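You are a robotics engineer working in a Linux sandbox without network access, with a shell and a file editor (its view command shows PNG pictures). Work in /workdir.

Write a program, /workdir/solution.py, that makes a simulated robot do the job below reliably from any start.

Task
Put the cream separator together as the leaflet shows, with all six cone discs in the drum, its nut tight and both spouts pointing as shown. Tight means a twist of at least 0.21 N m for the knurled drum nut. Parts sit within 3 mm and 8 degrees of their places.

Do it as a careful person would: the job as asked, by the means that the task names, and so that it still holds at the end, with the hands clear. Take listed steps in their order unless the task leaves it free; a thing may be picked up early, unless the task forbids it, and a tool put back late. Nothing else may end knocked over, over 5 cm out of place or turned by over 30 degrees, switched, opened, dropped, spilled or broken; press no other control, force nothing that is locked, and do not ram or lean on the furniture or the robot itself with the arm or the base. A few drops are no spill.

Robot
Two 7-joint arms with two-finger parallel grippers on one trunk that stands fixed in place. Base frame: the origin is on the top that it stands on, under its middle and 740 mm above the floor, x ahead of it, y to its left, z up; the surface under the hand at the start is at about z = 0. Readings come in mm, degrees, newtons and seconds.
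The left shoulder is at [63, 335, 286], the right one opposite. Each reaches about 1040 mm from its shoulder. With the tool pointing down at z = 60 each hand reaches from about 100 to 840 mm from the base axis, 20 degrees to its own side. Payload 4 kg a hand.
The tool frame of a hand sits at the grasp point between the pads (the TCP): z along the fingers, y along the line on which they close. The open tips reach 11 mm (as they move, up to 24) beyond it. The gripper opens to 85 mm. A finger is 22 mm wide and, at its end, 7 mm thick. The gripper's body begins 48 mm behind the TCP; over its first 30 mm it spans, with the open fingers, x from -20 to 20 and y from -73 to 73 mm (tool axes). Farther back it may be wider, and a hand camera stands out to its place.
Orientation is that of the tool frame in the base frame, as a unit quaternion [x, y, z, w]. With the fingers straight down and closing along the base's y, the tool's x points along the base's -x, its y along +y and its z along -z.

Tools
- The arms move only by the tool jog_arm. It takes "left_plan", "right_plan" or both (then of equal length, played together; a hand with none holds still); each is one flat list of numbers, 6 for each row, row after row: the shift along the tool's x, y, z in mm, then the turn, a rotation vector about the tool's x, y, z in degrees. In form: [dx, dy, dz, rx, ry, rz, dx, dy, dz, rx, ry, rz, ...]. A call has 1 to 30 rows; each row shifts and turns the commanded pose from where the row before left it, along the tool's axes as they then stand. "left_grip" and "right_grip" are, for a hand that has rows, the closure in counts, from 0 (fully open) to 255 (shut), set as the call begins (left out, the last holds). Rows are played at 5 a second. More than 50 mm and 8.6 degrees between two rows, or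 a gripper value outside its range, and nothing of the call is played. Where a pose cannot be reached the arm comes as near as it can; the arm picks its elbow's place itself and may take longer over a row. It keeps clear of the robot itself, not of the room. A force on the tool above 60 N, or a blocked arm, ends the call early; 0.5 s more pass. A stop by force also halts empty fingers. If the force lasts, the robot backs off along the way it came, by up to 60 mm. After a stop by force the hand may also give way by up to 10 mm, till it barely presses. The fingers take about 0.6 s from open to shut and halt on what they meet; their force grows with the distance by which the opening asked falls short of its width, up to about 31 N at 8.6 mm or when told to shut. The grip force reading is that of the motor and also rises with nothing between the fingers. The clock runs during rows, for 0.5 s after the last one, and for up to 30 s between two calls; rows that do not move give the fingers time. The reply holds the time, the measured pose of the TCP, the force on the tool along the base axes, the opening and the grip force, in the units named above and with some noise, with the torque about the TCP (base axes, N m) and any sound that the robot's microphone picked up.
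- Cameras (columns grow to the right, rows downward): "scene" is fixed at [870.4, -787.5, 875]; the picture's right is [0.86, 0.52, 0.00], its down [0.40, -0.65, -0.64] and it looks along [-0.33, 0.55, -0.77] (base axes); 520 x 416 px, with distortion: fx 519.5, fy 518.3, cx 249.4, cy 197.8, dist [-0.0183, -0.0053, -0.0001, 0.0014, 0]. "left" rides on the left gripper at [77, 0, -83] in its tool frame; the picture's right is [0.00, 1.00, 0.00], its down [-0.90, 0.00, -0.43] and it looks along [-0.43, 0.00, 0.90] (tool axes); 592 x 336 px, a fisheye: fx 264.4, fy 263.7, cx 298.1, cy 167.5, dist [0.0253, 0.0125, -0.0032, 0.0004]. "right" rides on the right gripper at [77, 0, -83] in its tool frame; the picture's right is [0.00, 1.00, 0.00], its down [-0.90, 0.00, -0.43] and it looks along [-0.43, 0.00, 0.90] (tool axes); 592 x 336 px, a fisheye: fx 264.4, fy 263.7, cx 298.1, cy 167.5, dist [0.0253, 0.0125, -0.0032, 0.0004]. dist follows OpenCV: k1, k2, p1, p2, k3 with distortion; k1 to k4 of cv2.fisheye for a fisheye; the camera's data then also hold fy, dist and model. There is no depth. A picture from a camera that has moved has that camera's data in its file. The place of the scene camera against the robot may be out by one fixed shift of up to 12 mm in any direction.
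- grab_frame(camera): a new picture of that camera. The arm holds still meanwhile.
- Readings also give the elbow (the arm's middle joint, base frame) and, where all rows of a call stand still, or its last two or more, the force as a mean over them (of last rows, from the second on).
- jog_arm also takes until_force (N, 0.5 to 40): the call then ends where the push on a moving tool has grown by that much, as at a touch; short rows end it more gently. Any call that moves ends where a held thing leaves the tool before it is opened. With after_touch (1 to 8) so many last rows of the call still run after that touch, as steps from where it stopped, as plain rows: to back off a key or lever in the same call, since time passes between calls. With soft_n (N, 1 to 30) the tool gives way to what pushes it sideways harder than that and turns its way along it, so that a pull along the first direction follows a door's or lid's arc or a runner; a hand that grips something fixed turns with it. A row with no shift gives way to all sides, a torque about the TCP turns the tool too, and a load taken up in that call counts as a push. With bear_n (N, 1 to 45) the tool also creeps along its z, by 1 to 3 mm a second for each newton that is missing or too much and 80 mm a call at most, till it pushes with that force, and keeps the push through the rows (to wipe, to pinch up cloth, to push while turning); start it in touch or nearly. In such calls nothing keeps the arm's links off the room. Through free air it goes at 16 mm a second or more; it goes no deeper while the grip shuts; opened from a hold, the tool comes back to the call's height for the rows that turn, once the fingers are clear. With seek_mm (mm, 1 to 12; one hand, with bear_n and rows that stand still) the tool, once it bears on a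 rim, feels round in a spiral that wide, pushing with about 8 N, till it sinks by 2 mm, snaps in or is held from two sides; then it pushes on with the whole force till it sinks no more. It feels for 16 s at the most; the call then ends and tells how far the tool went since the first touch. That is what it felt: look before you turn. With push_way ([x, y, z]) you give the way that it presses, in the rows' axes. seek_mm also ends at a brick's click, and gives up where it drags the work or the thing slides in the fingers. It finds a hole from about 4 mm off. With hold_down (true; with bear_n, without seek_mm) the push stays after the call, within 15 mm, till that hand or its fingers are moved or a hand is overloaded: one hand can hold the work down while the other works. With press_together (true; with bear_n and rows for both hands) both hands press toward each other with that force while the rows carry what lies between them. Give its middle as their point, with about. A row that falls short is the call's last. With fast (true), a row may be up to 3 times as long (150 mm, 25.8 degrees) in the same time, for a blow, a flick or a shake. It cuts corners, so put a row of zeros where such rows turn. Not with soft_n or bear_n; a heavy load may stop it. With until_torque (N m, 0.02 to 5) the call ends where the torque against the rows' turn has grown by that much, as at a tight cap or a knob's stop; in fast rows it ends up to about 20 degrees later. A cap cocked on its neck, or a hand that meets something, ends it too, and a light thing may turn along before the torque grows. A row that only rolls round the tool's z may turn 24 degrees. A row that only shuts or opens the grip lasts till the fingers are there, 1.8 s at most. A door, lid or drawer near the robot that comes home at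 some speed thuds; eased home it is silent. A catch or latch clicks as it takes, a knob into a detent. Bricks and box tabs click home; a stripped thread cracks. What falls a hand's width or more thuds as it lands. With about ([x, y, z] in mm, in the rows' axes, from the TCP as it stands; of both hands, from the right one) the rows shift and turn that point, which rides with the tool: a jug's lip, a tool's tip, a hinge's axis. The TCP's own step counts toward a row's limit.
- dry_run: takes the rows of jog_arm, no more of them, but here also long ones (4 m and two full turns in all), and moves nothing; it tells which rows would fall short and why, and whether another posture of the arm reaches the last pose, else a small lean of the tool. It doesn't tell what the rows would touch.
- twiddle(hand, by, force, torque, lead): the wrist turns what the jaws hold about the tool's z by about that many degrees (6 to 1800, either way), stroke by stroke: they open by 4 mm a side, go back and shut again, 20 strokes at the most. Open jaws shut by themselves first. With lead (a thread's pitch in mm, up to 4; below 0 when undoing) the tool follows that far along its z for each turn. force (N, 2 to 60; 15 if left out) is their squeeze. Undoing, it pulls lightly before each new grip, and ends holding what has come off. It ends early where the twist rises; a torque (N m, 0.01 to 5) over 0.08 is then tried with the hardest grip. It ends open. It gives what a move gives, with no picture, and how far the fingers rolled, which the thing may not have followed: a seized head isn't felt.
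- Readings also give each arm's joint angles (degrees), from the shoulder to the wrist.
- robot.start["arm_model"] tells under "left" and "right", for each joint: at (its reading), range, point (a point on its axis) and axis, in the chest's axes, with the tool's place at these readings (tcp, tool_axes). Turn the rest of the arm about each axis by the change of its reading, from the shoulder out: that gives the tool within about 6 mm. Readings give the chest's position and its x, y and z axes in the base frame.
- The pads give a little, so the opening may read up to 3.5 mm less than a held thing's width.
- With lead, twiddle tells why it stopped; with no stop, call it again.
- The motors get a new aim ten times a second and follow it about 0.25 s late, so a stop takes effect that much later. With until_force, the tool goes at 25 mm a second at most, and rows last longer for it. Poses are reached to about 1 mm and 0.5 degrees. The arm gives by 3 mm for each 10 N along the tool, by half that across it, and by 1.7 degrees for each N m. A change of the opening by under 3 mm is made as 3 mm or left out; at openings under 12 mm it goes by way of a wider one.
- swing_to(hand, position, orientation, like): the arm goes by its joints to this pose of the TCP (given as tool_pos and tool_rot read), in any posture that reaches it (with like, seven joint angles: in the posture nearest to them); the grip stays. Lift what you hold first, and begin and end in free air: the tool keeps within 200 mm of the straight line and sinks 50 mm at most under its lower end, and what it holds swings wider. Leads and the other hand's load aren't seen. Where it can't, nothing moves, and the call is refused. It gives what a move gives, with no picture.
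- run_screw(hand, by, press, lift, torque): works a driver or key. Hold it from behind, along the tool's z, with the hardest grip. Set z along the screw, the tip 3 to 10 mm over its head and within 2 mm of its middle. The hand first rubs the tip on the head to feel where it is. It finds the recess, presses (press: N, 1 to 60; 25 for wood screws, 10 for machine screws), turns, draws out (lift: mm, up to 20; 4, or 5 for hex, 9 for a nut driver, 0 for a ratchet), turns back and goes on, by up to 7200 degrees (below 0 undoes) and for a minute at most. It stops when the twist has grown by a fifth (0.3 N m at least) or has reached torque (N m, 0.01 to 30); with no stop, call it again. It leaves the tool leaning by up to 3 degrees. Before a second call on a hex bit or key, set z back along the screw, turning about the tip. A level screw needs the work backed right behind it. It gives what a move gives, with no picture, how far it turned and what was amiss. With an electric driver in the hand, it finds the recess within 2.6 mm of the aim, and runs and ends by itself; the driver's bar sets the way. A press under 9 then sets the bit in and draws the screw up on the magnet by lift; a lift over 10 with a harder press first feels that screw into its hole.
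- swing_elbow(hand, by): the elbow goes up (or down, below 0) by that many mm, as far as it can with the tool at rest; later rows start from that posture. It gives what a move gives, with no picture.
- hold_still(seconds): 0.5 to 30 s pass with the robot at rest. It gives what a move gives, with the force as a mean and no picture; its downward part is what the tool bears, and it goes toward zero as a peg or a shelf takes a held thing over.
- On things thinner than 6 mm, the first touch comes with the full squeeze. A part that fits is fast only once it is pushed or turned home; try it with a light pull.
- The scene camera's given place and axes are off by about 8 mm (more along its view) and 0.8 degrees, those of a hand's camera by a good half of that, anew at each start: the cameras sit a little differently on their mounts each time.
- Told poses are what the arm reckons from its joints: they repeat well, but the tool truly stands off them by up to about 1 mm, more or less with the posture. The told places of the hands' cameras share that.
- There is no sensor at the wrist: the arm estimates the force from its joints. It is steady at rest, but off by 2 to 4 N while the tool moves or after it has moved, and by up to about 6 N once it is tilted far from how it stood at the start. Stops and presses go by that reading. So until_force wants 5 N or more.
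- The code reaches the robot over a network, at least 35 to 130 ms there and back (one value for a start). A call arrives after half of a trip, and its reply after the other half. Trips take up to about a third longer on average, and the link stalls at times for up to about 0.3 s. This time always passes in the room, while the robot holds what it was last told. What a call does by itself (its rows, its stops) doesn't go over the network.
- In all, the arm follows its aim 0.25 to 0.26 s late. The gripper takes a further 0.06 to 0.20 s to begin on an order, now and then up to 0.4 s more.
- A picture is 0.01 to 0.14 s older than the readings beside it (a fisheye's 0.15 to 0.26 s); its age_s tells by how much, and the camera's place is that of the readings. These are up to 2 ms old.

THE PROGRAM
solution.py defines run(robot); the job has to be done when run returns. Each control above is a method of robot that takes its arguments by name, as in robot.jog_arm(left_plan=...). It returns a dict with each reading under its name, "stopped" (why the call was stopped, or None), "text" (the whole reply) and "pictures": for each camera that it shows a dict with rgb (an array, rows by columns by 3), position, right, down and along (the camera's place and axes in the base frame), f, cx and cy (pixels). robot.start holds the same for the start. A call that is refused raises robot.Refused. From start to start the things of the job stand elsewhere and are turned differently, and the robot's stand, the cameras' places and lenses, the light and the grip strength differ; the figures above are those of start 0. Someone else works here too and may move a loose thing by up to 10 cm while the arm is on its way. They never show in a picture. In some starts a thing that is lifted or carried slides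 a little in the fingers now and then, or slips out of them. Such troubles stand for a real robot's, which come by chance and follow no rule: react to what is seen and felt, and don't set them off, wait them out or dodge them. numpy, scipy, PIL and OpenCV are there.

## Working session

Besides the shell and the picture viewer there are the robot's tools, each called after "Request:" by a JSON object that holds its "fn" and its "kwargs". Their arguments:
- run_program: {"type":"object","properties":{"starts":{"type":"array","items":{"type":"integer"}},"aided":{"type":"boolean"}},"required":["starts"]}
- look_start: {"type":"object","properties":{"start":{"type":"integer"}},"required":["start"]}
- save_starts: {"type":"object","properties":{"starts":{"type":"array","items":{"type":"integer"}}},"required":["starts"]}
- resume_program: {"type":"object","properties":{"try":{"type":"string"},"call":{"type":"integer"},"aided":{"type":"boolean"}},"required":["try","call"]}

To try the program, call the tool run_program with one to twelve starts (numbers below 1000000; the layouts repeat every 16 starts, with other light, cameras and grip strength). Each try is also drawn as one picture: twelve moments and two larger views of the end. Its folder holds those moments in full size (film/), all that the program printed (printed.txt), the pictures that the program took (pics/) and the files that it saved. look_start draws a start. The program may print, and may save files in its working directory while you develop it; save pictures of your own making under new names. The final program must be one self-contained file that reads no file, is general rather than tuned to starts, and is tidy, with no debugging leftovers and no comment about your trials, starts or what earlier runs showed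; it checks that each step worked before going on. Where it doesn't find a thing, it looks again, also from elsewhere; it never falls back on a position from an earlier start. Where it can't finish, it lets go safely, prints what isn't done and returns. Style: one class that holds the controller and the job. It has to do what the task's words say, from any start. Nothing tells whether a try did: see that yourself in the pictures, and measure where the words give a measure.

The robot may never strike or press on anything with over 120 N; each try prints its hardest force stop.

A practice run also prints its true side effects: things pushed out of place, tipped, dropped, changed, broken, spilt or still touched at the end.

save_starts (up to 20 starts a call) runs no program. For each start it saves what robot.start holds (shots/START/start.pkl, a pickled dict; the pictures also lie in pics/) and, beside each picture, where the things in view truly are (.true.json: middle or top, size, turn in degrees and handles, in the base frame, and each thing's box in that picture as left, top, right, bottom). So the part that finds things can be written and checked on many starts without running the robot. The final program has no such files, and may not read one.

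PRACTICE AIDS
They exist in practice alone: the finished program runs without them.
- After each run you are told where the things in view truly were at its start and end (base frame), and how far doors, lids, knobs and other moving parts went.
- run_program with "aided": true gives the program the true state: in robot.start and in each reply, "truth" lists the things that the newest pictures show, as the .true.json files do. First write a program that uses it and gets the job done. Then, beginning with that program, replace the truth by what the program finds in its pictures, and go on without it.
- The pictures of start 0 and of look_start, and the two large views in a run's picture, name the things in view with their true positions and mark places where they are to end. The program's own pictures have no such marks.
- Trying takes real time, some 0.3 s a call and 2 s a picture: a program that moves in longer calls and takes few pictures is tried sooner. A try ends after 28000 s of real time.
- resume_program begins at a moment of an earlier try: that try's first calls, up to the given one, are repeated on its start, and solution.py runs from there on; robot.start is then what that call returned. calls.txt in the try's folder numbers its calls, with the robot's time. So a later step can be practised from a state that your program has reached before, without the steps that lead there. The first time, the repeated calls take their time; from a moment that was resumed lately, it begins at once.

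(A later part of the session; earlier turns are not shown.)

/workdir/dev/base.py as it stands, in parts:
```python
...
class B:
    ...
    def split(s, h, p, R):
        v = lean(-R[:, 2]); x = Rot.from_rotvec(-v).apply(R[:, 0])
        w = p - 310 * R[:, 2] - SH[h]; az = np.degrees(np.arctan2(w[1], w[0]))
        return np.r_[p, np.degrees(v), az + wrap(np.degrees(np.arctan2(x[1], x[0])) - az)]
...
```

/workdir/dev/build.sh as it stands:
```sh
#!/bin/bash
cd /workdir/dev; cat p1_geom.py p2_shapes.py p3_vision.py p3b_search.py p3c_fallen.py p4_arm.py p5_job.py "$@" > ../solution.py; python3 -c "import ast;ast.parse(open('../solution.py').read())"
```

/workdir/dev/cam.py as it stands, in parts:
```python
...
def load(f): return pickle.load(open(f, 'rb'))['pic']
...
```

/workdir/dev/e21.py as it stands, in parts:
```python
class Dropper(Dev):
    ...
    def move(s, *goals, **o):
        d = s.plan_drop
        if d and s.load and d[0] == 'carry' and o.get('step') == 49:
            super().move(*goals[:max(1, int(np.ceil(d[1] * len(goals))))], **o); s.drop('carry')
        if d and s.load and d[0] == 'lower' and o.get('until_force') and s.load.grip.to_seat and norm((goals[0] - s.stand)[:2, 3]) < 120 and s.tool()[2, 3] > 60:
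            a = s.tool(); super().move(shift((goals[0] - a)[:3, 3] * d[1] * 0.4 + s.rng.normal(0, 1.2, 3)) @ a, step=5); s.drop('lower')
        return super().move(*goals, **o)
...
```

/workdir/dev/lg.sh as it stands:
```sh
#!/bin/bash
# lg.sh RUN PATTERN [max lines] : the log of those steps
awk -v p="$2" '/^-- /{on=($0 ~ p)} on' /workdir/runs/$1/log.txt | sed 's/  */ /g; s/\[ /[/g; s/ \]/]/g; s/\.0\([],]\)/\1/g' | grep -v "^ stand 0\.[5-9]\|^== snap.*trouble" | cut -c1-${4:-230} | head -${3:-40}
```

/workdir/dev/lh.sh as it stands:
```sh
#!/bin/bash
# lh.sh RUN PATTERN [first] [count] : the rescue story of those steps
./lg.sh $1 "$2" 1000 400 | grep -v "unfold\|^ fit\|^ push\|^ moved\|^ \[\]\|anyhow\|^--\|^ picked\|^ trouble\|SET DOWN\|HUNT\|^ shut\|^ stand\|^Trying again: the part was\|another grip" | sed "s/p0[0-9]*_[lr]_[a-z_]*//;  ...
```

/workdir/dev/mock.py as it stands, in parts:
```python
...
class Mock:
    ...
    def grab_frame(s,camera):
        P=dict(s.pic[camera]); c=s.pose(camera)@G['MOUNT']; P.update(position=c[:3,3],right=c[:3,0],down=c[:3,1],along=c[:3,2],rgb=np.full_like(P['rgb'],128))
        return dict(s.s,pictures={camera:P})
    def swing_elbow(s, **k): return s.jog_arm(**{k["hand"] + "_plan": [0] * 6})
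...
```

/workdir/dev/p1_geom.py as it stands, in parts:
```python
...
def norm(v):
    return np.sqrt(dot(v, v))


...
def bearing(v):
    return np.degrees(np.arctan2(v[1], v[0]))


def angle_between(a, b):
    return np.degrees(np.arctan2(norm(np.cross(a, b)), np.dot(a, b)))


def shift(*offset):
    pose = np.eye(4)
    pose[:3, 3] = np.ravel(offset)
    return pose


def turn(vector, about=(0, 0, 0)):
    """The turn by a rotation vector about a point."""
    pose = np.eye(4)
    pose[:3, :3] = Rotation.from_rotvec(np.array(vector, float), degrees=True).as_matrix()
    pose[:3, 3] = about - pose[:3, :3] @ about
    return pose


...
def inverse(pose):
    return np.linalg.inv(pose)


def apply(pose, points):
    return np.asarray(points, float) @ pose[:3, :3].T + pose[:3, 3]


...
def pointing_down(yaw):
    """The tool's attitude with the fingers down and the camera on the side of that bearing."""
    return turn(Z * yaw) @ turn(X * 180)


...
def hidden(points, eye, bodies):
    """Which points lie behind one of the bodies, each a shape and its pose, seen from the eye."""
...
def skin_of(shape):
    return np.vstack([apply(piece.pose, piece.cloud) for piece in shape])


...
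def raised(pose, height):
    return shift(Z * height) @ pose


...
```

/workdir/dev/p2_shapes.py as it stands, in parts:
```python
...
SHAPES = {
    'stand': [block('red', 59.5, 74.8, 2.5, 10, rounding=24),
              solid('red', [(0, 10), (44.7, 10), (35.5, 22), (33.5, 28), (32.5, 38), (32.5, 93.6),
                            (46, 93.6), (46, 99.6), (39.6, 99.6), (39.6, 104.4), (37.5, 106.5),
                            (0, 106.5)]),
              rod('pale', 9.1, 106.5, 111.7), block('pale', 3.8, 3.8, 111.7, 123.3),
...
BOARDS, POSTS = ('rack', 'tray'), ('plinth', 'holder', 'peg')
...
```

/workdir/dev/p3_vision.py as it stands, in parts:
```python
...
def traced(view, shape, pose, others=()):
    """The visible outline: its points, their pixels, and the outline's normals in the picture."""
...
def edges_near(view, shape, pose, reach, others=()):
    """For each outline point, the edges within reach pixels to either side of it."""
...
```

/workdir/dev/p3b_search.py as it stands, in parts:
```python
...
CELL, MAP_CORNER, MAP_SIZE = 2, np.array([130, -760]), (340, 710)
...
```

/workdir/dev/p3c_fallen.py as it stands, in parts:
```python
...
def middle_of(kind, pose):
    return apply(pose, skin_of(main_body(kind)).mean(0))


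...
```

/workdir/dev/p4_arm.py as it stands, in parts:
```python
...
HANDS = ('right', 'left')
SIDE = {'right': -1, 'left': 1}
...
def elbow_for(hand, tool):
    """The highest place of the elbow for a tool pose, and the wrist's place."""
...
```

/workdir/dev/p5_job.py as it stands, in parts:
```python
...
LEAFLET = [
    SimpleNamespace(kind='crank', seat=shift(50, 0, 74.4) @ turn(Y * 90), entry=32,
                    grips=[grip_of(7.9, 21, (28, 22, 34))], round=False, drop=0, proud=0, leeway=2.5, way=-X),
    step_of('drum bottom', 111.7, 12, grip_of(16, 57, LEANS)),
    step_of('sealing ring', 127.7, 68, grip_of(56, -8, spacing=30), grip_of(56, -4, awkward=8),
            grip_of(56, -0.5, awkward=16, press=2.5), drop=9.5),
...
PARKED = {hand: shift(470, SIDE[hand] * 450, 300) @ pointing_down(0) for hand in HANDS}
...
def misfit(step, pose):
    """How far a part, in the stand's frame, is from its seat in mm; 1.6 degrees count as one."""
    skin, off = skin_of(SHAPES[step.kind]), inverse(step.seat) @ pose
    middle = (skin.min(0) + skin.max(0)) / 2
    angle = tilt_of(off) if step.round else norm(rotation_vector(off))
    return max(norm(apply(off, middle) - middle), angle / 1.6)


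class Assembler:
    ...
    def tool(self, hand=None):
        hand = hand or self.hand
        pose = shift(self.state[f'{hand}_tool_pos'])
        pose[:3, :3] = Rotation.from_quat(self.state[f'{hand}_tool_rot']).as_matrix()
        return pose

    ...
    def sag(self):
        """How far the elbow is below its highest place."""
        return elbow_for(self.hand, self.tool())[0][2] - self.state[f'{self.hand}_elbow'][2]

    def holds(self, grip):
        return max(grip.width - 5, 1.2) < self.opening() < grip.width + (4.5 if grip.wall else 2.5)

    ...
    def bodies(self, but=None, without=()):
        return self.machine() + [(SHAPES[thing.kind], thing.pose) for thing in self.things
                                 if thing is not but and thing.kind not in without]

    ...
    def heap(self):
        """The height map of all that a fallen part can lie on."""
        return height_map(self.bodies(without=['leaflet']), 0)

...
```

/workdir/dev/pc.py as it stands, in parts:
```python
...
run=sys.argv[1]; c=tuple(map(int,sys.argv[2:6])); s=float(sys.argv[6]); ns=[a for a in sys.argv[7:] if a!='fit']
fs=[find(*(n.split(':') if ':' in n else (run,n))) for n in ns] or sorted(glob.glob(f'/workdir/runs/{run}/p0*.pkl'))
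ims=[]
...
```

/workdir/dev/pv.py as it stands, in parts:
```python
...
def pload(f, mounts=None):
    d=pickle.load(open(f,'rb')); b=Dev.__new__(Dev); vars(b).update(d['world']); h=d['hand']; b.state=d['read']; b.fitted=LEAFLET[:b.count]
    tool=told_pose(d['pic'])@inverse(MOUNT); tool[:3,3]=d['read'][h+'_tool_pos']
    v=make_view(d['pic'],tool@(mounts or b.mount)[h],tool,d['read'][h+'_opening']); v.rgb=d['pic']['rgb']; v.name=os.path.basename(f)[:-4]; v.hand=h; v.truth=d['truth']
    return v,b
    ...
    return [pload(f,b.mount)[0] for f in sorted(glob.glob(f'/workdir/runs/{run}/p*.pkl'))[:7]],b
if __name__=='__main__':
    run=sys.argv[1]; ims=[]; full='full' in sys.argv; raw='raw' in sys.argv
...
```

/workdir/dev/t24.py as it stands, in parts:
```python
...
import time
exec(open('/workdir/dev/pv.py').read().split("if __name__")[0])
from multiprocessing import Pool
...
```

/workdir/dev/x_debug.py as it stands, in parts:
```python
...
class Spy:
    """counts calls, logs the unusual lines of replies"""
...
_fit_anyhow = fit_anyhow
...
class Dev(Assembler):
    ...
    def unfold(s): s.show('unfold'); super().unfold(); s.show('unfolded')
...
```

```bash
cd /workdir/dev; echo 87; ./lh.sh 043_start87 disc 1 100 | tail -n +7 | head -14; echo 91;  ./lh.sh 043_start91 "bottom|ring" 1 42 | cut -c1-200; echo 90; ./lg.sh 043_start90 tap 60 150 | grep -v unfold | tail -n +6| head -30
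```

```text
87
== snap 162 t=321 cpu=122 cone disc
 plan right 53 grip 48/-3 lean 0 [585 -314 39] z[-0. 0.] y-3
 held 0.52 d [-0 -0 0] [0 -0 0.] open 47  ['T[521, -87, 217] y118 t1 z[209, 226]'] [520 -87. 208]
 ![175] heard: thud
 DROP lower cone disc [521. -85. 187.]
 ['T[523, -87, 140] y92 t0 z[132, 148]']
 found [522 -80 138] z[-4. -23] y0 tilt 24 ['T[523, -87, 140] y92 t0 z[132, 148]']
 plan right -95 grip 48/0 lean 30 [523 -79 158.] z[-2 -5] y76
 plan left -96 grip 48/0 lean 30 [518 -73 158.] z[4 -6] y-90
Trying again: the fingers did not close on the cone disc.
 ['T[523, -88, 140] y94 t0 z[132, 148]']
 found [526 -88 138] z[-19 7] y1 tilt 21 ['T[523, -88, 140] y94 t0 z[132, 148]']
 plan left 25 grip 48/-1 lean 0 [519 -85 157] z[19 -7] y-14
Trying again: the fingers did not close on the cone disc.
91
 plan right 52 grip 16/57 lean 0 [544 -500 81] z[-0. 0.] y-15
 DROP carry drum bottom [527. -210. 121.]
 ['T[579, -158, 20] y163 t108 z[-28, 67]']
 found [545 -178 32.] z[47 27] y-84 tilt 107 ['T[579, -158, 20] y163 t108 z[-28, 67]']
 plan right -119 grip 16/50 lean 90 [594 -154 37] z[-20 1] y30
 held 0.47 d [0 -0 -0] [0. -0 -0] open 16  ['T[579, -158, 52] y163 t108 z[4, 100]'] [546 -178. 65]
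 place [300. 275. 3] z[1. 11] y39 tilt 12 tool [299 265 56.] z[4 55] y84
 ![156] the right upper arm leant on something, up to 67 N | stopped in row 21 (right hand): the arm was blocked (upper arm on something outside); the commanded pose is n
Trying again: the right arm was stopped on its way.
 ['T[319, 260, 85] y93 t18 z[34, 136]']
 ![157] the right upper arm leant on something, up to 28 N
Trying again: the right arm was stopped on its way.
 ['T[461, -450, 280] y95 t91 z[245, 314]']
 place [300. 350. 3] z[1. 11] y39 tilt 12 tool [299 340 56.] z[4 55] y84
 ![158] the right upper arm leant on something, up to 65 N | stopped in row 22 (right hand): the arm was blocked (upper arm on something outside); the commanded pose is n
Trying again: the right arm was stopped on its way.
 ['T[307, 351, 72] y95 t13 z[24, 121]']
 ![159] the right upper arm leant on something, up to 14 N
Trying again: the right arm was stopped on its way.
 ['T[459, -450, 280] y82 t88 z[244, 316]']
 place [325. 425. 3] z[1. 11] y39 tilt 12 tool [324 415 56.] z[4 55] y84
 ![160] the right upper arm leant on something, up to 19 N
Trying again: the right arm was stopped on its way.
 ['T[328, 433, 63] y97 t10 z[16, 110]']
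 ![161] the right upper arm leant on something, up to 13 N
Trying again: the right arm was stopped on its way.
 ['T[457, -450, 279] y82 t88 z[243, 315]']
 place [675. -500. 3] z[11 -3] y-60 tilt 12 tool [665 -497 56.] z[54 -14] y-15
 ![163] stopped in row 6 (right hand): touch
 ![165] the right forearm leant on something, up to 8 N
 ['T[676, -500, 42] y-3 t0 z[0, 83]']
 found [675 -500 0] z[0 0.] y0 tilt 0 ['T[676, -500, 42] y-3 t0 z[0, 83]']
 plan right 52 grip 16/57 lean 0 [676. -500. 82] z[-0 -0.] y-45
 held 0.63 d [0 -0 0.] [0. 0. 0.] open 15  ['T[520, -86, 181] y71 t0 z[140, 223]'] [520 -85 140]
 ![190] stopped in row 5 (right hand): touch
 check 0.67 [0. -0 0] z[0 -0] y0 misfit 0  ['T[520, -86, 154] y81 t0 z[112, 195]']
== snap 195 t=599 cpu=288 drum bottom
 plan right 52 grip 56/-8 lean 0 [504 -320 33] z[-0. -0.] y45
 ring 55 55  ['T[505, -319, 37] y90 t1 z[35, 40]']
 DROP carry sealing ring [507. -287. 90.]
 ['T[508, -288, 37] y86 t20 z[23, 51]']
 found [508 -287 35] z[4 -19] y3 tilt 20 ['T[508, -288, 37] y86 t20 z[23, 51]']
90
 shut 21.3
 picked r pos [421.6, -226.7, 145] open 21.3 31.6 q [13, 17, -3, 121, 2, 33, -4] elb -1 n 261
 ![263] heard: thud
 DROP carry tap [437. -206. 229.]
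Trying again: the part was dropped on purpose.
 trouble r pos [436, -206.5, 332] open 35.3 0.0 q [14, 6, -4, 95, 1, 69, -2] elb -1 n 263
 []
-- 5 tap
 HUNT [437. -206. 229.]
 anyhow e18 0.63 [490. -173. 14.] tilt 95
 anyhow e10 0.43 [491. -173. 17.] tilt 89
 anyhow e36 0.36 [517. -80. 278.] tilt 165
 anyhow e18 0.60 [490. -172. 16.] tilt 100
 anyhow e18 0.43 [514. -163. 35.] tilt 176
 anyhow e18 0.37 [290. -735. 23.] tilt 124
 anyhow e18 0.34 [621. -629. 28.] tilt 61
 anyhow e18 0.35 [308. -607. 11.] tilt 70
 anyhow e18 0.31 [335. -649. 19.] tilt 75
 anyhow e10 0.40 [489. -171. 14.] tilt 96
 anyhow e10 0.45 [519. -165. 36.] tilt 179
 anyhow e10 0.17 [292. -727. 30.] tilt 139
 anyhow e18 0.41 [490. -173. 15.] tilt 96
 anyhow e18 0.30 [541. -153. 15.] tilt 99
 anyhow e18 0.30 [541. -153. 16.] tilt 99
 anyhow e18 0.38 [470. -764. 14.] tilt 95
 anyhow e18 0.18 [543. 116. 29.] tilt 69
 anyhow e18 0.21 [593. 135. 45.] tilt 72
 anyhow e10 0.44 [490. -173. 17.] tilt 90
 anyhow e10 0.16 [478. -774. 12.] tilt 91
Giving up: the tap is nowhere to be seen.
```

```bash
cd /workdir/dev; echo 94; ./lg.sh 043_start94 tap 60 150 | grep -v unfold | tail -n +7| head -22; echo; ./lh.sh 043_start94 "chamber" 1 26; echo 88;  ./lh.sh 043_start88 "crank|disc" 1 60 | grep -v "^==" | head -50
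```

```text
94
 picked r pos [422.6, -264.4, 142.8] open 21.3 20.5 q [9, 21, 0, 115, 0, 44, 3] elb 0 n 401
 ![403] heard: thud
 DROP carry tap [435. -246. 252.]
Trying again: the part was dropped on purpose.
 trouble r pos [435.6, -245.9, 353.5] open 35.3 0.1 q [11, 10, -1, 86, 0, 83, 2] elb -1 n 403
 []
-- 5 tap
 HUNT [435. -246. 252.]
 anyhow e18 0.58 [484. -210. 20.] tilt 85
 anyhow e18 0.46 [528. -179. 27.] tilt 99
 anyhow e18 0.46 [528. -179. 27.] tilt 99
 anyhow e18 0.58 [484. -210. 20.] tilt 85
 anyhow e18 0.33 [491. -241. 21.] tilt 101
 anyhow e18 0.41 [531. -192. 19.] tilt 79
 anyhow e10 0.37 [484. -209. 18.] tilt 86
 anyhow e10 0.36 [485. -210. 23.] tilt 82
 anyhow e10 0.26 [534. -189. 46.] tilt 167
 anyhow e36 0.29 [524. -134. 281.] tilt 170
 anyhow e18 0.57 [484. -209. 22.] tilt 81
 anyhow e18 0.32 [508. -186. 48.] tilt 52
 anyhow e18 0.37 [727. 326. 14.] tilt 82
 anyhow e18 0.37 [738. -678. 18.] tilt 107

 plan left 52 grip 8/24 lean 0 [625 358 58] z[-0. -0.] y-0
 ![202] heard: thud
 DROP carry float chamber [546. -23. 224.]
 ['T[506, -28, 21] y-178 t0 z[0, 42]']
 found [505 -28 37] z[-0 -0] y-0 tilt 180 ['T[506, -28, 21] y-178 t0 z[0, 42]']
 plan left -170 grip 5/3 lean 130 [484 9 54] z[-31 -30] y44
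 plan right -170 grip 5/3 lean 120 [464 -53 52.] z[34 -35] y135
 plan left -171 grip 5/3 lean 130 [472 -9. 54] z[31 30] y-135
Trying again: no hand can take the float chamber as it lies.
 ['T[506, -28, 21] y-178 t0 z[0, 42]']
 found [505 -28 37] z[-0 -0] y-0 tilt 180 ['T[506, -28, 21] y-178 t0 z[0, 42]']
 plan left -173 grip 5/3 lean 130 [484 9 53] z[-31 -30] y44
 held 0.32 d [1 0. -0] [-0 -0. -0] open 8  ['T[505, -28, 51] y-179 t2 z[27, 74]'] [505. -31 66]
 place [350. -75. 43] z[-14 -55] y159 tilt 84 tool [395 -66 52] z[-10 -39] y-104
 ![244] stopped in row 4 (left hand): the held thing left the tool; the commanded pose is now the measured one
Trying again: the left arm was stopped on its way.
 ['T[558, -28, 23] y155 t3 z[0, 47]']
 found [557 -29 37] z[-0 -1] y-0 tilt 179 ['T[558, -30, 21] y149 t0 z[0, 42]']
 plan left -173 grip 5/3 lean 130 [520 -6 54.] z[-12. -43.] y74
 held 0.37 d [-1 0 13.] [-0 10 0] open 7  ['T[557, -23, 57] y155 t6 z[31, 84]'] [555 -37 62.]
 place [350. -75. 43] z[-5. -56] y173 tilt 84 tool [394. -55 67] z[-2 -33] y-94
 ['T[353, -77, 43] y-16 t90 z[-8, 94]']
 found [346 -96 42] z[16 55.] y-16 tilt 90 ['T[353, -77, 43] y-16 t90 z[-8, 94]']
 plan right -85 grip 8/35 lean 50 [397. -56 57] z[-3 -37] y65
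 held 0.41 d [8 0 -3] [-0 11 -0.] open 8  ['T[352, -71, 75] y-26 t89 z[23, 127]'] [349 -89 71]
 plan right 53 grip 8/24 lean 0 [344 -108 48] z[0. -0.] y30
88
 plan right 52 grip 7/21 lean 90 [437 58 42] z[-26 1] y-3
 DROP carry crank [496. -8. 87.]
 ['T[487, 22, 21] y79 t90 z[10, 32]']
 found [506 -15 20] z[10 56] y169 tilt 90 ['T[487, 22, 21] y79 t90 z[10, 32]']
 NO PLAN
 DRAG 59
 ![88] stopped in row 4 (right hand): touch
 dragged r pos [472, -42, 81] open 0 21 q [35, 40, 1, 92, 0, 46, 5] elb 0 n 90
Trying again: no hand can take the crank as it lies.
 ['T[489, 16, 21] y71 t90 z[10, 32]']
 found [502 -24 20] z[18 54] y161 tilt 90 ['T[489, 16, 21] y71 t90 z[10, 32]']
 plan left 32 grip 7/21 lean 90 [489 2 42] z[-25 8] y-18
 held 0.66 d [0 -0 -0] [-0 0 -0] open 8  ['T[551, -55, 47] y83 t0 z[9, 85]'] [546 -88 74]
 ![115] stopped in row 5 (left hand): touch
 held 0.64 d [-0 -0 -0] [-0 0 -0] open 8  ['T[551, -64, 49] y82 t1 z[10, 87]'] [546 -98. 75]
 ![119] stopped in row 4 (left hand): touch
 held 0.65 d [-0 -0. 0] [-0. 0 -0.] open 8  ['T[550, -63, 48] y82 t1 z[9, 86]'] [545 -96 74]
 ![123] stopped in row 4 (left hand): touch
 held 0.63 d [-0 -0. -0] [-0 0 0.] open 8  ['T[552, -63, 47] y82 t1 z[8, 85]'] [547 -96 73]
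 ![128] stopped in row 4 (left hand): touch
 held 0.65 d [-0 0 0] [0. -0 0] open 8  ['T[550, -63, 51] y82 t1 z[12, 89]'] [546 -97 77]
 ![133] stopped in row 4 (left hand): touch
 held 0.62 d [-0. -0 -0] [-0 0 -0.] open 8  ['T[551, -63, 50] y82 t1 z[11, 88]'] [546 -96 76]
 ![137] stopped in row 9 (left hand): touch
 check 0.69 [0 -0 0] z[2 -0] y0 misfit 1  ['T[546, -103, 47] y82 t2 z[8, 87]']
 plan right 53 grip 48/-3 lean 0 [589 -326 39] z[-0. 0.] y-1
 ![222] heard: thud
 DROP carry cone disc [535. -185. 221.]
 ['T[393, -138, 15] y-95 t128 z[-16, 47]']
 found [533 -186 130] z[-10 1] y2 tilt 11 ['T[383, -124, 8] y-132 t180 z[0, 16]']
 check 0.55 [0 2 2] z[-7 -8] y-0 misfit 7  ['T[383, -124, 8] y-132 t180 z[0, 16]']
Trying again: the cone disc was not quite in its place.
 ['T[383, -124, 8] y-132 t180 z[0, 16]']
 check 0.48 [-0 -0 -2] z[-4 7] y0 misfit 5  ['T[383, -124, 8] y-132 t180 z[0, 16]']
 ![239] stopped in row 9 (right hand): touch
Trying again: the cone disc was not quite in its place.
 ['T[383, -124, 8] y-132 t180 z[0, 16]']
 check 0.49 [-0 -0 -2] z[-3 8.] y0 misfit 5  ['T[383, -124, 8] y-132 t180 z[0, 16]']
 ![244] stopped in row 10 (right hand): touch
Trying again: the cone disc was not quite in its place.
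 ['T[383, -124, 8] y-132 t180 z[0, 16]']
 check 0.48 [-0. -0 -2] z[-3. 8.] y0 misfit 5  ['T[383, -124, 8] y-132 t180 z[0, 16]']
 ![249] stopped in row 9 (right hand): touch
Trying again: the cone disc was not quite in its place.
 ['T[383, -124, 8] y-132 t180 z[0, 16]']
 check 0.45 [-0 -0 -3] z[-3 7] y0 misfit 5  ['T[383, -124, 8] y-132 t180 z[0, 16]']
 plan right 53 grip 48/-3 lean 0 [587 -411 39] z[-0. 0.] y-1
 ![262] heard: thud
 DROP carry cone disc [535. -186. 221.]
 ['T[590, -58, 10] y153 t173 z[-3, 22]']
```

```bash
cd /workdir/dev
./lg.sh 043_start88 crank 60 150 | grep "push\|stand" | tail -7; ./lg.sh 043_start88 disc 26 150 | grep "anyhow"; ./lg.sh 043_start87 disc 36 150 | grep "anyhow" | tail -9;  ./lg.sh 043_start91 ring 36 180 | tail -n +14 | grep -v "^--" | head -16; ./lg.sh 043_start94 tap 100 150 | grep -A6 "found" | head -12; sed -n 25,123p p3_vision.py
```

```text
 push short -1.0 off [0.1 0.3 -1.] F [-0.4, 2.5, -1.7] n 107
 push short 32.2 off [3.8 32. -0.6] F [0.5, 5.1, -0.5] n 115
 push short 30.6 off [4. 30.3 0.1] F [-0.6, 3.7, 1.1] n 119
 push short 31.6 off [3.9 31.4 0.8] F [-1.7, 4.5, 2.1] n 123
 push short 31.3 off [4. 31. -0.2] F [-1, 3.5, -1.6] n 128
 push short 31.4 off [3.6 31.2 -0.2] F [-0.6, 3.3, 0.4] n 133
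 push short 2.2 off [1. 2.1 0.3] F [2.2, 6.3, 1.8] n 137
 anyhow e36 0.66 [532. -186. 139.] tilt 11
 anyhow e36 0.86 [521. -86. 141.] tilt 0
 anyhow e36 0.62 [522. -84. 147.] tilt 24
 anyhow e18 0.45 [426. -443. 40.] tilt 83
 anyhow e18 0.49 [585. -235. 17.] tilt 12
 anyhow e18 0.52 [665. -235. 22.] tilt 6
 anyhow e18 0.96 [508. -288. 37.] tilt 20
 anyhow e10 0.96 [508. -288. 37.] tilt 20
 found [508.1 -287.7 35.4] z[4.5 -19.2] yaw 3.1 tilt 20 ['T[508, -288, 37] y86.0 t20 z[23, 51]']
 plan right merit 46.0 wide 74 grip 56/-4 lean 0 [509.3 -293. 50.3] z[-4.5 19.2] yaw -72.3
 moved 0.7 loc p0223_r_sealing_ring ['T[508, -288, 37] y86.0 t20 z[23, 51]']
 push short -0.9 off [0.5 -0.2 -1.1] F [-4.1, 3.5, 1.1] n 225
 ring 55.9 56.4 p0231_r_sealing_ring ['T[508, -288, 51] y86.0 t20 z[37, 65]']
 picked r pos [511.1, -304.4, 97.1] open 55.9 0.0 q [12, 42, 35, 98, -45, 65, -28] elb -22 n 232
Trying again: the sealing ring does not show between the fingers.
 trouble r pos [521.5, -84.4, 226.3] open 55.9 0.0 q [40, 33, 21, 77, -11, 71, 9] elb -4 n 234
 ['T[508, -288, 38] y86.0 t21 z[23, 52]']
Trying again: the sealing ring does not show between the fingers.
 trouble r pos [520.8, -85.7, 228.1] open 55.9 0.0 q [39, 33, 20, 77, -12, 72, 10] elb -3 n 236
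 found [437.8 -241. 12.3] z[46.8 31.6] yaw -39.8 tilt 80 []
 NO PLAN
 DRAG 0
 dragged r pos [546.6, -677.3, 172.4] open 85.0 0.0 q [-47, 48, -25, 62, 19, 73, 78] elb -16 n 500
Trying again: no hand can take the tap as it lies.
 trouble r pos [546.6, -677.3, 172.4] open 85.0 0.0 q [-47, 48, -25, 62, 19, 73, 78] elb -16 n 500
 []
def sample(image, pixels):
    """The image's values at an array of pixels with two leading dimensions."""
    return cv2.remap(image, pixels.astype(np.float32), None, cv2.INTER_LINEAR,
                     borderMode=cv2.BORDER_REPLICATE)


def edge_strength(view, pixels, normals):
    """How clear an edge runs across the normals at these pixels: its contrast and 0 to 1."""
    gx, gy = (sample(gradient, pixels) for gradient in view.gradients)
    nx, ny = normals.T.astype(np.float32)[:, :, None, None]
    across = norm(gx * nx + gy * ny)
    excess = np.maximum(across - norm(gx * ny - gy * nx), 0) ** 2
    return across, excess / (excess + 6 ** 2)


def traced(view, shape, pose, others=()):
    """The visible outline: its points, their pixels, and the outline's normals in the picture."""
    points, directions = outline(shape, pose, view.pose[:3, 3], [*others, *view.hand_bodies])
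    pixels = project(view, points)
    tangents = project(view, points + directions * 0.5) - pixels
    keep = in_picture(view, pixels)
    return points[keep], pixels[keep], unit(tangents[keep])[:, ::-1] * (1, -1)


def edges_near(view, shape, pose, reach, others=()):
    """For each outline point, the edges within reach pixels to either side of it."""
    points, pixels, normals = traced(view, shape, pose, others)
    if not len(points):
        return None
    steps = np.arange(-reach - 0.5, reach + 0.6, 0.5)
    contrast, strength = edge_strength(view, pixels[:, None] + steps[:, None] * normals[:, None],
                                       normals)
    left, middle, right = contrast[:, :-2], contrast[:, 1:-1], contrast[:, 2:]
    peak = (middle > left) & (middle >= right)
    offsets = steps[1:-1] + peak * 0.25 * (right - left) / np.maximum(2 * middle - left - right, 1e-6)
    moved = project(view, points[:, None] + 0.1 * np.eye(3)) - pixels[:, None]
    return SimpleNamespace(points=points, offsets=offsets, strength=strength[:, 1:-1] * peak,
                           slope=10 * (moved * normals[:, None]).sum(2))


def motion_rows(edges, frame):
    """How each point's offset follows a small shift along a frame's axes and a turn about them."""
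    turning = np.radians(np.cross(edges.points - frame[:3, 3], edges.slope))
    return np.hstack([edges.slope @ frame[:3, :3], turning @ frame[:3, :3]])


def motion(step):
    return shift(step[:3]) @ turn(step[3:6])


def align(rows, edges, reach, spread, wanted):
    """The step that lays the outline on its edges, drawn toward wanted within spread."""
    offsets = np.vstack([e.offsets for e in edges])
    strength = np.vstack([e.strength for e in edges])
    prior = np.diag(1 / np.square(spread))
    step = np.zeros(rows.shape[1])
    for width in np.geomspace(max(reach / 2, 0.7), 0.7, 8):
        miss = offsets - (rows @ step)[:, None]
        weights = strength * np.exp(-0.5 * (miss / width) ** 2)
        total = weights.sum(1)
        aim = (weights * offsets).sum(1) / (total + 1e-9)
        weighted = rows.T * total / (total + 0.3) / (2 + width) ** 2
        step = np.linalg.solve(weighted @ rows + prior, weighted @ aim + prior @ wanted)
    support = (strength * np.exp(-0.5 * (offsets - (rows @ step)[:, None]) ** 2 / 0.8 ** 2)).max(1)
    return step, support


def refine(views, shape, pose, spread, others=(), reaches=(5, 3, 2), frame=None):
    """The pose that fits the views best, and the share of its outline that lies on edges.

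    spread tells how far it is likely to be off: along the frame's x, y, z and about them.
    """
    frame = shift(apply(pose, shape[0].middle)) if frame is None else frame
    within, moved, score = inverse(frame) @ pose, np.zeros(6), 0.0
    for reach in reaches:
        edges = [e for e in (edges_near(v, shape, pose, reach, others) for v in views) if e]
        if sum(len(e.points) for e in edges) < 15:
            return pose, 0.0
        rows = np.vstack([motion_rows(e, frame @ shift(moved[:3])) for e in edges])
        step, support = align(rows, edges, reach, spread, -moved)
        moved += step
        pose, score = frame @ motion(moved) @ within, support.mean()
    return pose, score


def slide(views, shape, pose, offsets, others=()):
    """How well the outline lies on edges when it is shifted by each of the offsets."""
    total, count = np.zeros(len(offsets)), 0
    for view in views:
        points, _, normals = traced(view, shape, pose, others)
        every = max(1, len(points) // 120)
        points, normals = points[::every], normals[::every]
        if len(points):
            pixels = project(view, points[:, None] + offsets)
            total += (edge_strength(view, pixels, normals)[1] * in_picture(view, pixels)).sum(0)
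            count += len(points)
    return total / max(count, 30)
```

```bash
cd /workdir/dev; cat > e22.py <<'E'
def run(robot):
    b = Dev(Spy(robot))
    print({h: [j['range'] for j in robot.start['arm_model'][h]['joints']] if 'joints' in robot.start['arm_model'][h] else list(robot.start['arm_model'][h]) for h in HANDS[:1]})
    def pose(hand, theta, roll, pitch, back):
        return shift(430, 0, 400) @ turn(-Y * pitch) @ turn(-X * SIDE[hand] * theta / 2) @ pointing_down(0) @ turn(Z * roll * SIDE[hand]) @ shift(0, 0, -back)
    def show(t):
        h = b.hand; e, w = elbow_for(h, b.tool()); f = (w - e) @ b.tool()[:3, :3]
        print(t, h[0], [int(x) for x in b.state[h + '_joint angles']], f'sag {b.sag():.0f} tw {bearing(f):.0f} bend {angle_between(f, Z):.0f}', b.state[h + '_force'])
    for b.hand in HANDS: b.unfold()
    for theta, rolls_, pitch in ((180, (0, 90), 0), (180, (-90, 0), 0), (130, (90, 0), 0), (90, (-90, 0), 0), (90, (90, 0), 50)):
        print('--', theta, rolls_, pitch)
        for b.hand, roll in zip(HANDS, rolls_):
            g = pose(b.hand, theta, roll, pitch, 70)
            b.move(raised(PARKED[b.hand], 100), g, step=49, rest=1, opening=60); show('far')
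            if b.sag() > 20: b.state = b.robot.swing_elbow(hand=b.hand, by=b.sag()); show('  up')
        for b.hand, roll in zip(HANDS, rolls_):
            g = pose(b.hand, theta, roll, pitch, 17); b.move(g, step=10, rest=1); show(f'near {norm((b.tool() - g)[:3, 3]):.1f}')
        b.robot.grab_frame(camera='scene')
        for b.hand, roll in zip(HANDS, rolls_):
            b.move(pose(b.hand, theta, roll, pitch, 90), raised(PARKED[b.hand], 100), step=49, rest=1); show('back')
            if b.sag() > 20: b.state = b.robot.swing_elbow(hand=b.hand, by=b.sag())
E
./build.sh x_debug.py e22.py; python3 - <<'E'
import pickle
s=pickle.load(open('/workdir/shots/4/start.pkl','rb')); m=s['arm_model']['right']; print(type(m), list(m) if isinstance(m,dict) else len(m)); print([j['range'] for j in (m['joints'] if 'joints' in m else m)])
E
```

```text
<class 'dict'> ['at', 'range', 'point', 'axis', 'slides', 'tcp', 'tool_axes']Traceback (most recent call last):
  File "<stdin>", line 2, in <module>
TypeError: string indices must be integers, not 'str'
```

Request:
{"fn": "run_program", "kwargs": {"starts": [4], "aided": true}}

```text
start 4: the program ran to its end; ended at 123 s after 38 calls; force stops 0; side effects: none; picture: runs/044_start4/film.png
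truly, at the start (base frame, mm): separator stand middle [520.0, -75.0, 62.0], turned 90.0 degrees; crank middle [423.0, 149.0, 21.0], turned 88.0 degrees; drum bottom middle [471.0, -413.0, 52.0], turned 47.0 degrees; sealing ring middle [515.0, -321.0, 24.0], turned 90.0 degrees; cone disc middle [676.0, -406.0, 29.0], turned 90.0 degrees; cone disc middle [675.0, -321.0, 29.0], turned 90.0 degrees; cone disc middle [675.0, -236.0, 29.0], turned 90.0 degrees; cone disc middle [596.0, -406.0, 29.0], turned 90.0 degrees; cone disc middle [595.0, -321.0, 29.0], turned 90.0 degrees; cone disc middle [595.0, -236.0, 29.0], turned 90.0 degrees; drum hood middle [673.0, -75.0, 25.0], turned 31.0 degrees; skim milk spout middle [632.0, 171.0, 44.0], turned 38.0 degrees; cream spout middle [527.0, 180.0, 31.0], turned 138.0 degrees; float chamber middle [653.0, 369.0, 31.0], turned -144.0 degrees; float middle [410.0, -288.0, 24.0], turned 84.0 degrees; milk tank middle [446.0, 314.0, 53.0], turned 88.0 degrees
truly, at the end (base frame, mm): separator stand middle [520.0, -75.0, 62.0], turned 90.0 degrees; crank middle [423.0, 149.0, 21.0], turned 88.0 degrees; drum bottom middle [471.0, -413.0, 52.0], turned 47.0 degrees; sealing ring middle [515.0, -321.0, 24.0], turned 90.0 degrees; cone disc middle [676.0, -406.0, 29.0], turned 90.0 degrees; cone disc middle [675.0, -321.0, 29.0], turned 90.0 degrees; cone disc middle [675.0, -236.0, 29.0], turned 90.0 degrees; cone disc middle [596.0, -406.0, 29.0], turned 90.0 degrees; cone disc middle [595.0, -321.0, 29.0], turned 90.0 degrees; cone disc middle [595.0, -236.0, 29.0], turned 90.0 degrees; drum hood middle [673.0, -75.0, 25.0], turned 31.0 degrees; skim milk spout middle [632.0, 171.0, 44.0], turned 38.0 degrees;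 cream spout middle [527.0, 180.0, 31.0], turned 138.0 degrees; float chamber middle [653.0, 369.0, 31.0], turned -144.0 degrees; float middle [410.0, -288.0, 24.0], turned 84.0 degrees; milk tank middle [446.0, 314.0, 53.0], turned 88.0 degrees
1, 86, 7, 75, 9] elb -4 n 2
-- 180 (0, 90) 0
far r [-6, 27, 1, 118, -83, 94, 55] sag 2 tw 56 bend 94 [6.8, -2.1, -1.1]
far l [-47, 43, -59, 116, -69, 59, 137] sag 63 tw -146 bend 94 [0.4, -1.1, -1.7]
  up l [-20, 29, -17, 117, -81, 86, 144] sag 5 tw -146 bend 94 [0.0, -0.3, -3.5]
near 0.6 r [0, 27, -1, 118, -90, 89, 55] sag 0 tw 56 bend 89 [8.4, -2.4, -0.5]
near 0.8 l [-14, 29, -19, 118, -87, 80, 145] sag 6 tw -146 bend 89 [-0.1, -0.1, -1.3]
back r [-3, 15, 19, 71, -5, 93, 22] sag 2 tw 16 bend 93 [1.8, 0.0, 0.2]
back l [-9, 15, 9, 71, -2, 93, 18] sag 1 tw -16 bend 93 [-1.2, 1.1, 0.1]
-- 180 (-90, 0) 0
far r [0, 27, 11, 118, -85, 99, -33] sag 1 tw -34 bend 94 [6.5, -1.8, -1.0]
far l [-12, 27, -6, 117, -82, 91, 55] sag 2 tw -56 bend 94 [0.4, 0.9, -1.9]
near 1.5 r [6, 27, 8, 118, -91, 93, -34] sag 0 tw -34 bend 89 [7.6, -3.5, -0.4]
near 1.3 l [-6, 27, -9, 118, -89, 85, 55] sag 2 tw -56 bend 89 [-0.4, 0.7, -1.0]
back r [-2, 15, 19, 71, -5, 93, 21] sag 2 tw 15 bend 93 [3.7, -1.3, 0.1]
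back l [-10, 15, 9, 70, -3, 93, 19] sag 2 tw -16 bend 93 [-1.1, -1.1, -0.1]
-- 130 (90, 0) 0
far r [-7, 12, -5, 104, -65, 80, 114] sag 1 tw 115 bend 81 [6.0, -3.4, -0.5]
far l [-6, 12, -4, 103, -65, 79, 23] sag 1 tw -24 bend 80 [0.7, 0.6, -0.1]
near 0.7 r [-1, 14, -8, 106, -68, 71, 115] sag 1 tw 116 bend 73 [4.8, -3.3, 0.2]
near 0.8 l [-1, 13, -7, 106, -69, 71, 25] sag 1 tw -26 bend 73 [0.2, 0.8, 0.1]
back r [-3, 15, 19, 71, -5, 93, 21] sag 2 tw 15 bend 93 [0.8, -1.7, 1.3]
back l [-10, 15, 8, 71, -2, 93, 18] sag 2 tw -16 bend 93 [-0.2, -0.3, -1.1]
-- 90 (-90, 0) 0
far r [20, 8, 12, 88, -47, 80, -90] sag 0 tw -93 bend 79 [4.9, -1.4, -2.8]
far l [3, 9, -6, 87, -44, 78, -3] sag 0 tw 3 bend 79 [-0.7, -0.4, 0.4]
near 0.8 r [23, 10, 10, 92, -48, 72, -89] sag 1 tw -92 bend 70 [4.7, -1.6, -1.0]
near 0.6 l [7, 10, -8, 91, -44, 69, -3] sag 1 tw 2 bend 70 [-0.9, 0.3, -1.3]
back r [-3, 15, 19, 71, -5, 93, 21] sag 2 tw 16 bend 93 [1.4, -0.6, -0.8]
back l [-9, 15, 10, 71, -3, 93, 19] sag 1 tw -16 bend 93 [-0.9, 0.6, -1.4]
-- 90 (90, 0) 50
far r [28, -16, 5, 128, -71, 26, 144] sag 1 tw 145 bend 27 [5.7, -2.8, -0.9]
far l [18, -16, -1, 128, -74, 30, 57] sag 1 tw -56 bend 27 [0.0, 2.3, -0.4]
near 0.5 r [32, -7, 5, 127, -90, 21, 162] sag 0 tw 163 bend 21 [5.1, -1.6, -0.6]
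near 0.9 l [22, -7, -3, 127, -90, 23, 71] sag 0 tw -72 bend 21 [-1.2, 2.6, -2.0]
back r [-5, 15, 15, 70, -4, 93, 20] sag 2 tw 16 bend 94 [0.9, -1.1, 0.4]
back l [-7, 15, 13, 71, -3, 93, 20] sag 2 tw -16 bend 93 [-0.7, -0.1, -1.3]
```

```bash
cd /workdir/dev; export OMP_NUM_THREADS=1 OPENBLAS_NUM_THREADS=1; cat > t28.py <<'E'
"""on-machine fits: own score and support of the covered edges"""
exec(open('/workdir/dev/pv.py').read().split("if __name__")[0])
from multiprocessing import Pool
def triples():
    out=[]
    for run in sorted(glob.glob('/workdir/runs/04[13]_start*')):
        fs=sorted(glob.glob(run+'/p0*.pkl')); keep=[]
        for f in fs:
            d=pickle.load(open(f,'rb')); w=d['world']
            if w.get('lost') is None: continue
            p=np.array(d['read'][d['hand']+'_tool_pos'])
            kind=f.split('/')[-1][8:-4].replace('_',' ')
            if norm((p-w['stand'][:3,3])[:2])<(3 if kind!='crank' else 0) and p[2]>200: keep.append((f,kind,w['count']))
        for i in range(0,len(keep)-2,3):
            if len({k[1:] for k in keep[i:i+3]})==1: out.append(keep[i:i+3])
    return out
def covered(views,shape,pose,others):
    S=[]
    for v in views:
        for o,p in others:
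            if norm((p-pose)[:2,3])>150: continue
            e=edges_near(v,o,p,1,[b for b in others if b[1] is not p])
            if e: S.append(e.strength.max(1)[hidden(e.points,v.pose[:3,3],[(shape,pose)])])
    S=np.concatenate(S) if S else np.zeros(0)
    return len(S),S.mean() if len(S) else 0
def one(t):
    vs=[pload(f) for f,_,_ in t]; b=vs[0][1]; views=[v for v,_ in vs]; kind,count=t[0][1:]
    sub=(0,1,2,3,4,5,9,10) if kind in [s.kind for s in LEAFLET[:11]] else range(11,17)
    L=[LEAFLET[k] for k in sub]
    if L[count].kind!=kind: L=L[1:]
    b.fitted=L[:count]; step=L[count]
    seat=raised(b.stand@step.seat,step.proud); level=apply(seat,skin_of(SHAPES[kind]))[:,2].min(); others=b.bodies(without=BOARDS)
    pose,score=_fit_anyhow(views,kind,middle_of(kind,seat),36,[np.full(MAP_SIZE,level),b.heap()],others)
    n=sum(len(traced(v,SHAPES[kind],pose,others)[0]) for v in views); c=covered(views,SHAPES[kind],pose,others)
    T=[x for x in views[0].truth or [] if kind in x['name'] and (kind!='float' or x['name']==kind) and x['centre'][2]>100]
    pickle.dump((t,pose,score,L[:count]),open('/tmp/om_'+t[0][0].split('/')[-2]+t[0][0].split('/')[-1],'wb'))
    return f"{t[0][0].split('/')[-2][-2:]} {t[0][0].split('/')[-1][1:5]} {kind[:10]:10} {count} sc {score:.2f} n {n} cov {c[0]} {c[1]:.2f} misfit {misfit(step,inverse(b.stand)@pose):.0f} truth {[int(x['centre'][2]) for x in T]}"
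if __name__=='__main__':
    T=triples(); T=[t for i,t in enumerate(T) if sum(u[0][1:]==t[0][1:] and u[0][0].split('/')[-2]==t[0][0].split('/')[-2] for u in T[:i])<2]
    with Pool(2) as P:
        for r in P.imap(one,T): print(r,flush=True)
E
time timeout 570 python3 t28.py; sed -n '/^def hidden/,/^def merged/p' p1_geom.py
```

```text
80 0068 skim milk  0 sc 0.26 n 1076 cov 829 0.73 misfit 112 truth []
81 0256 float cham 2 sc 0.77 n 1836 cov 1709 0.23 misfit 1 truth [219]
81 0309 float      3 sc 0.76 n 338 cov 147 0.26 misfit 1 truth [224]
81 0346 milk tank  4 sc 0.34 n 764 cov 2661 0.70 misfit 102 truth []
84 0077 drum botto 1 sc 0.78 n 576 cov 258 0.16 misfit 1 truth [154]
84 0102 sealing ri 2 sc 0.78 n 398 cov 61 0.42 misfit 3 truth [130]
84 0122 cone disc  3 sc 0.90 n 354 cov 253 0.45 misfit 1 truth [140]
84 0263 cone disc  5 sc 0.87 n 360 cov 234 0.49 misfit 1 truth [149, 145, 140]
84 0280 drum hood  6 sc 0.85 n 614 cov 1089 0.24 misfit 1 truth [156]
85 0066 skim milk  0 sc 0.86 n 1326 cov 494 0.15 misfit 1 truth [134]
85 0103 cream spou 1 sc 0.30 n 1481 cov 1170 0.70 misfit 45 truth []
85 0207 float cham 2 sc 0.72 n 1842 cov 1674 0.21 misfit 2 truth [219]
85 0229 float      3 sc 0.87 n 339 cov 147 0.24 misfit 1 truth [224]
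85 0256 milk tank  4 sc 0.35 n 781 cov 2882 0.63 misfit 103 truth []
86 0193 skim milk  0 sc 0.24 n 870 cov 855 0.67 misfit 108 truth []
87 0084 drum botto 1 sc 0.78 n 576 cov 255 0.10 misfit 1 truth [154]
87 0135 sealing ri 2 sc 0.78 n 404 cov 70 0.25 misfit 3 truth [130]
87 0157 cone disc  3 sc 0.86 n 359 cov 263 0.42 misfit 1 truth [140]
87 0179 cone disc  4 sc 0.62 n 317 cov 311 0.82 misfit 15 truth [140]
87 0199 cone disc  4 sc 0.63 n 322 cov 308 0.87 misfit 13 truth [140]
88 0157 drum botto 1 sc 0.76 n 577 cov 320 0.11 misfit 11 truth [164]
88 0207 sealing ri 2 sc 0.84 n 460 cov 139 0.24 misfit 2 truth [131]
88 0226 cone disc  3 sc 0.66 n 291 cov 165 0.44 misfit 7 truth []
88 0266 cone disc  4 sc 0.58 n 294 cov 247 0.68 misfit 11 truth []
88 0368 cone disc  5 sc 0.54 n 351 cov 269 0.74 misfit 4 truth []
88 0413 drum hood  6 sc 0.33 n 542 cov 956 0.73 misfit 10 truth []
89 0164 cream spou 1 sc 0.32 n 1378 cov 930 0.70 misfit 53 truth []
89 0385 float cham 2 sc 0.80 n 663 cov 1660 0.24 misfit 112 truth [219]
89 0397 float cham 2 sc 0.81 n 1842 cov 1775 0.24 misfit 2 truth [219]
89 0472 milk tank  4 sc 0.78 n 786 cov 3486 0.11 misfit 1 truth [277]
89 0500 tap        5 sc 0.71 n 332 cov 62 0.18 misfit 31 truth []
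90 0225 float      3 sc 0.76 n 337 cov 154 0.22 misfit 1 truth [224]
90 0250 milk tank  4 sc 0.74 n 790 cov 3143 0.07 misfit 1 truth [277]
90 0279 tap        5 sc 0.36 n 281 cov 107 0.49 misfit 103 truth []
91 0078 drum botto 1 sc 0.28 n 658 cov 310 0.47 misfit 55 truth []
92 0080 cream spou 1 sc 0.33 n 1419 cov 888 0.59 misfit 102 truth []
92 0120 cream spou 1 sc 0.29 n 1420 cov 1066 0.59 misfit 47 truth []
93 0060 skim milk  0 sc 0.25 n 874 cov 643 0.73 misfit 112 truth []
94 0431 tap        5 sc 0.29 n 343 cov 109 0.48 misfit 106 truth []
94 0526 tap        5 sc 0.34 n 307 cov 106 0.46 misfit 102 truth []
95 0043 skim milk  0 sc 0.26 n 927 cov 685 0.66 misfit 104 truth []
95 0145 skim milk  0 sc 0.25 n 1031 cov 778 0.67 misfit 111 truth []
def hidden(points, eye, bodies):
    """Which points lie behind one of the bodies, each a shape and its pose, seen from the eye."""
    covered = np.zeros(len(points), bool)
    rays = unit(eye - points)
    for shape, pose in bodies:
        for piece in shape:
            offset = apply(pose, piece.middle) - points
            abreast = dot(offset, rays)
            half_chord = np.sqrt(np.maximum(piece.size ** 2 - dot(offset, offset) + abreast ** 2, 0))
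            near = np.flatnonzero((half_chord > 0) & (abreast + half_chord > 1) & ~covered)
            if len(near):
                steps = np.linspace(np.maximum(abreast - half_chord, 1)[near],
                                    (abreast + half_chord)[near], int(piece.size) + 8).T
                march = points[near, None] + steps[..., None] * rays[near, None]
                covered[near] = inside(piece, apply(inverse(pose @ piece.pose), march)).any(1)
    return covered


def outline(shape, pose, eye, others=()):
    """Points and directions of the creases and silhouettes that the eye sees of a shape."""
    points, directions = [], []
    for piece in shape:
        frame = pose @ piece.pose
        local = apply(inverse(frame), eye)
        sight = local - piece.creases
        facing = (dot(sight, piece.faces) > 0).any(0) & piece.evenly
        found = [piece.creases[facing]]
        along = [np.broadcast_to(piece.along, piece.creases.shape)[facing]]
        side = dot(local - piece.skin, piece.normals)
        ring, k = np.nonzero(side * np.roll(side, -1, axis=1) < 0)
        after = (k + 1) % side.shape[1]
        share = (side[ring, k] / (side[ring, k] - side[ring, after]))[:, None]
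        found.append(piece.skin[ring, k] * (1 - share) + piece.skin[ring, after] * share)
        along.append(piece.uphill[ring, k])
        points.append(apply(frame, np.vstack(found)))
        directions.append(np.vstack(along) @ frame[:3, :3].T)
    points, directions = np.vstack(points), np.vstack(directions)
    seen = ~hidden(points, eye, [(shape, pose), *others])
    return points[seen], directions[seen]


def merged(bodies):
real	6m29.033s
user	11m40.301s
sys	1m0.885s
```

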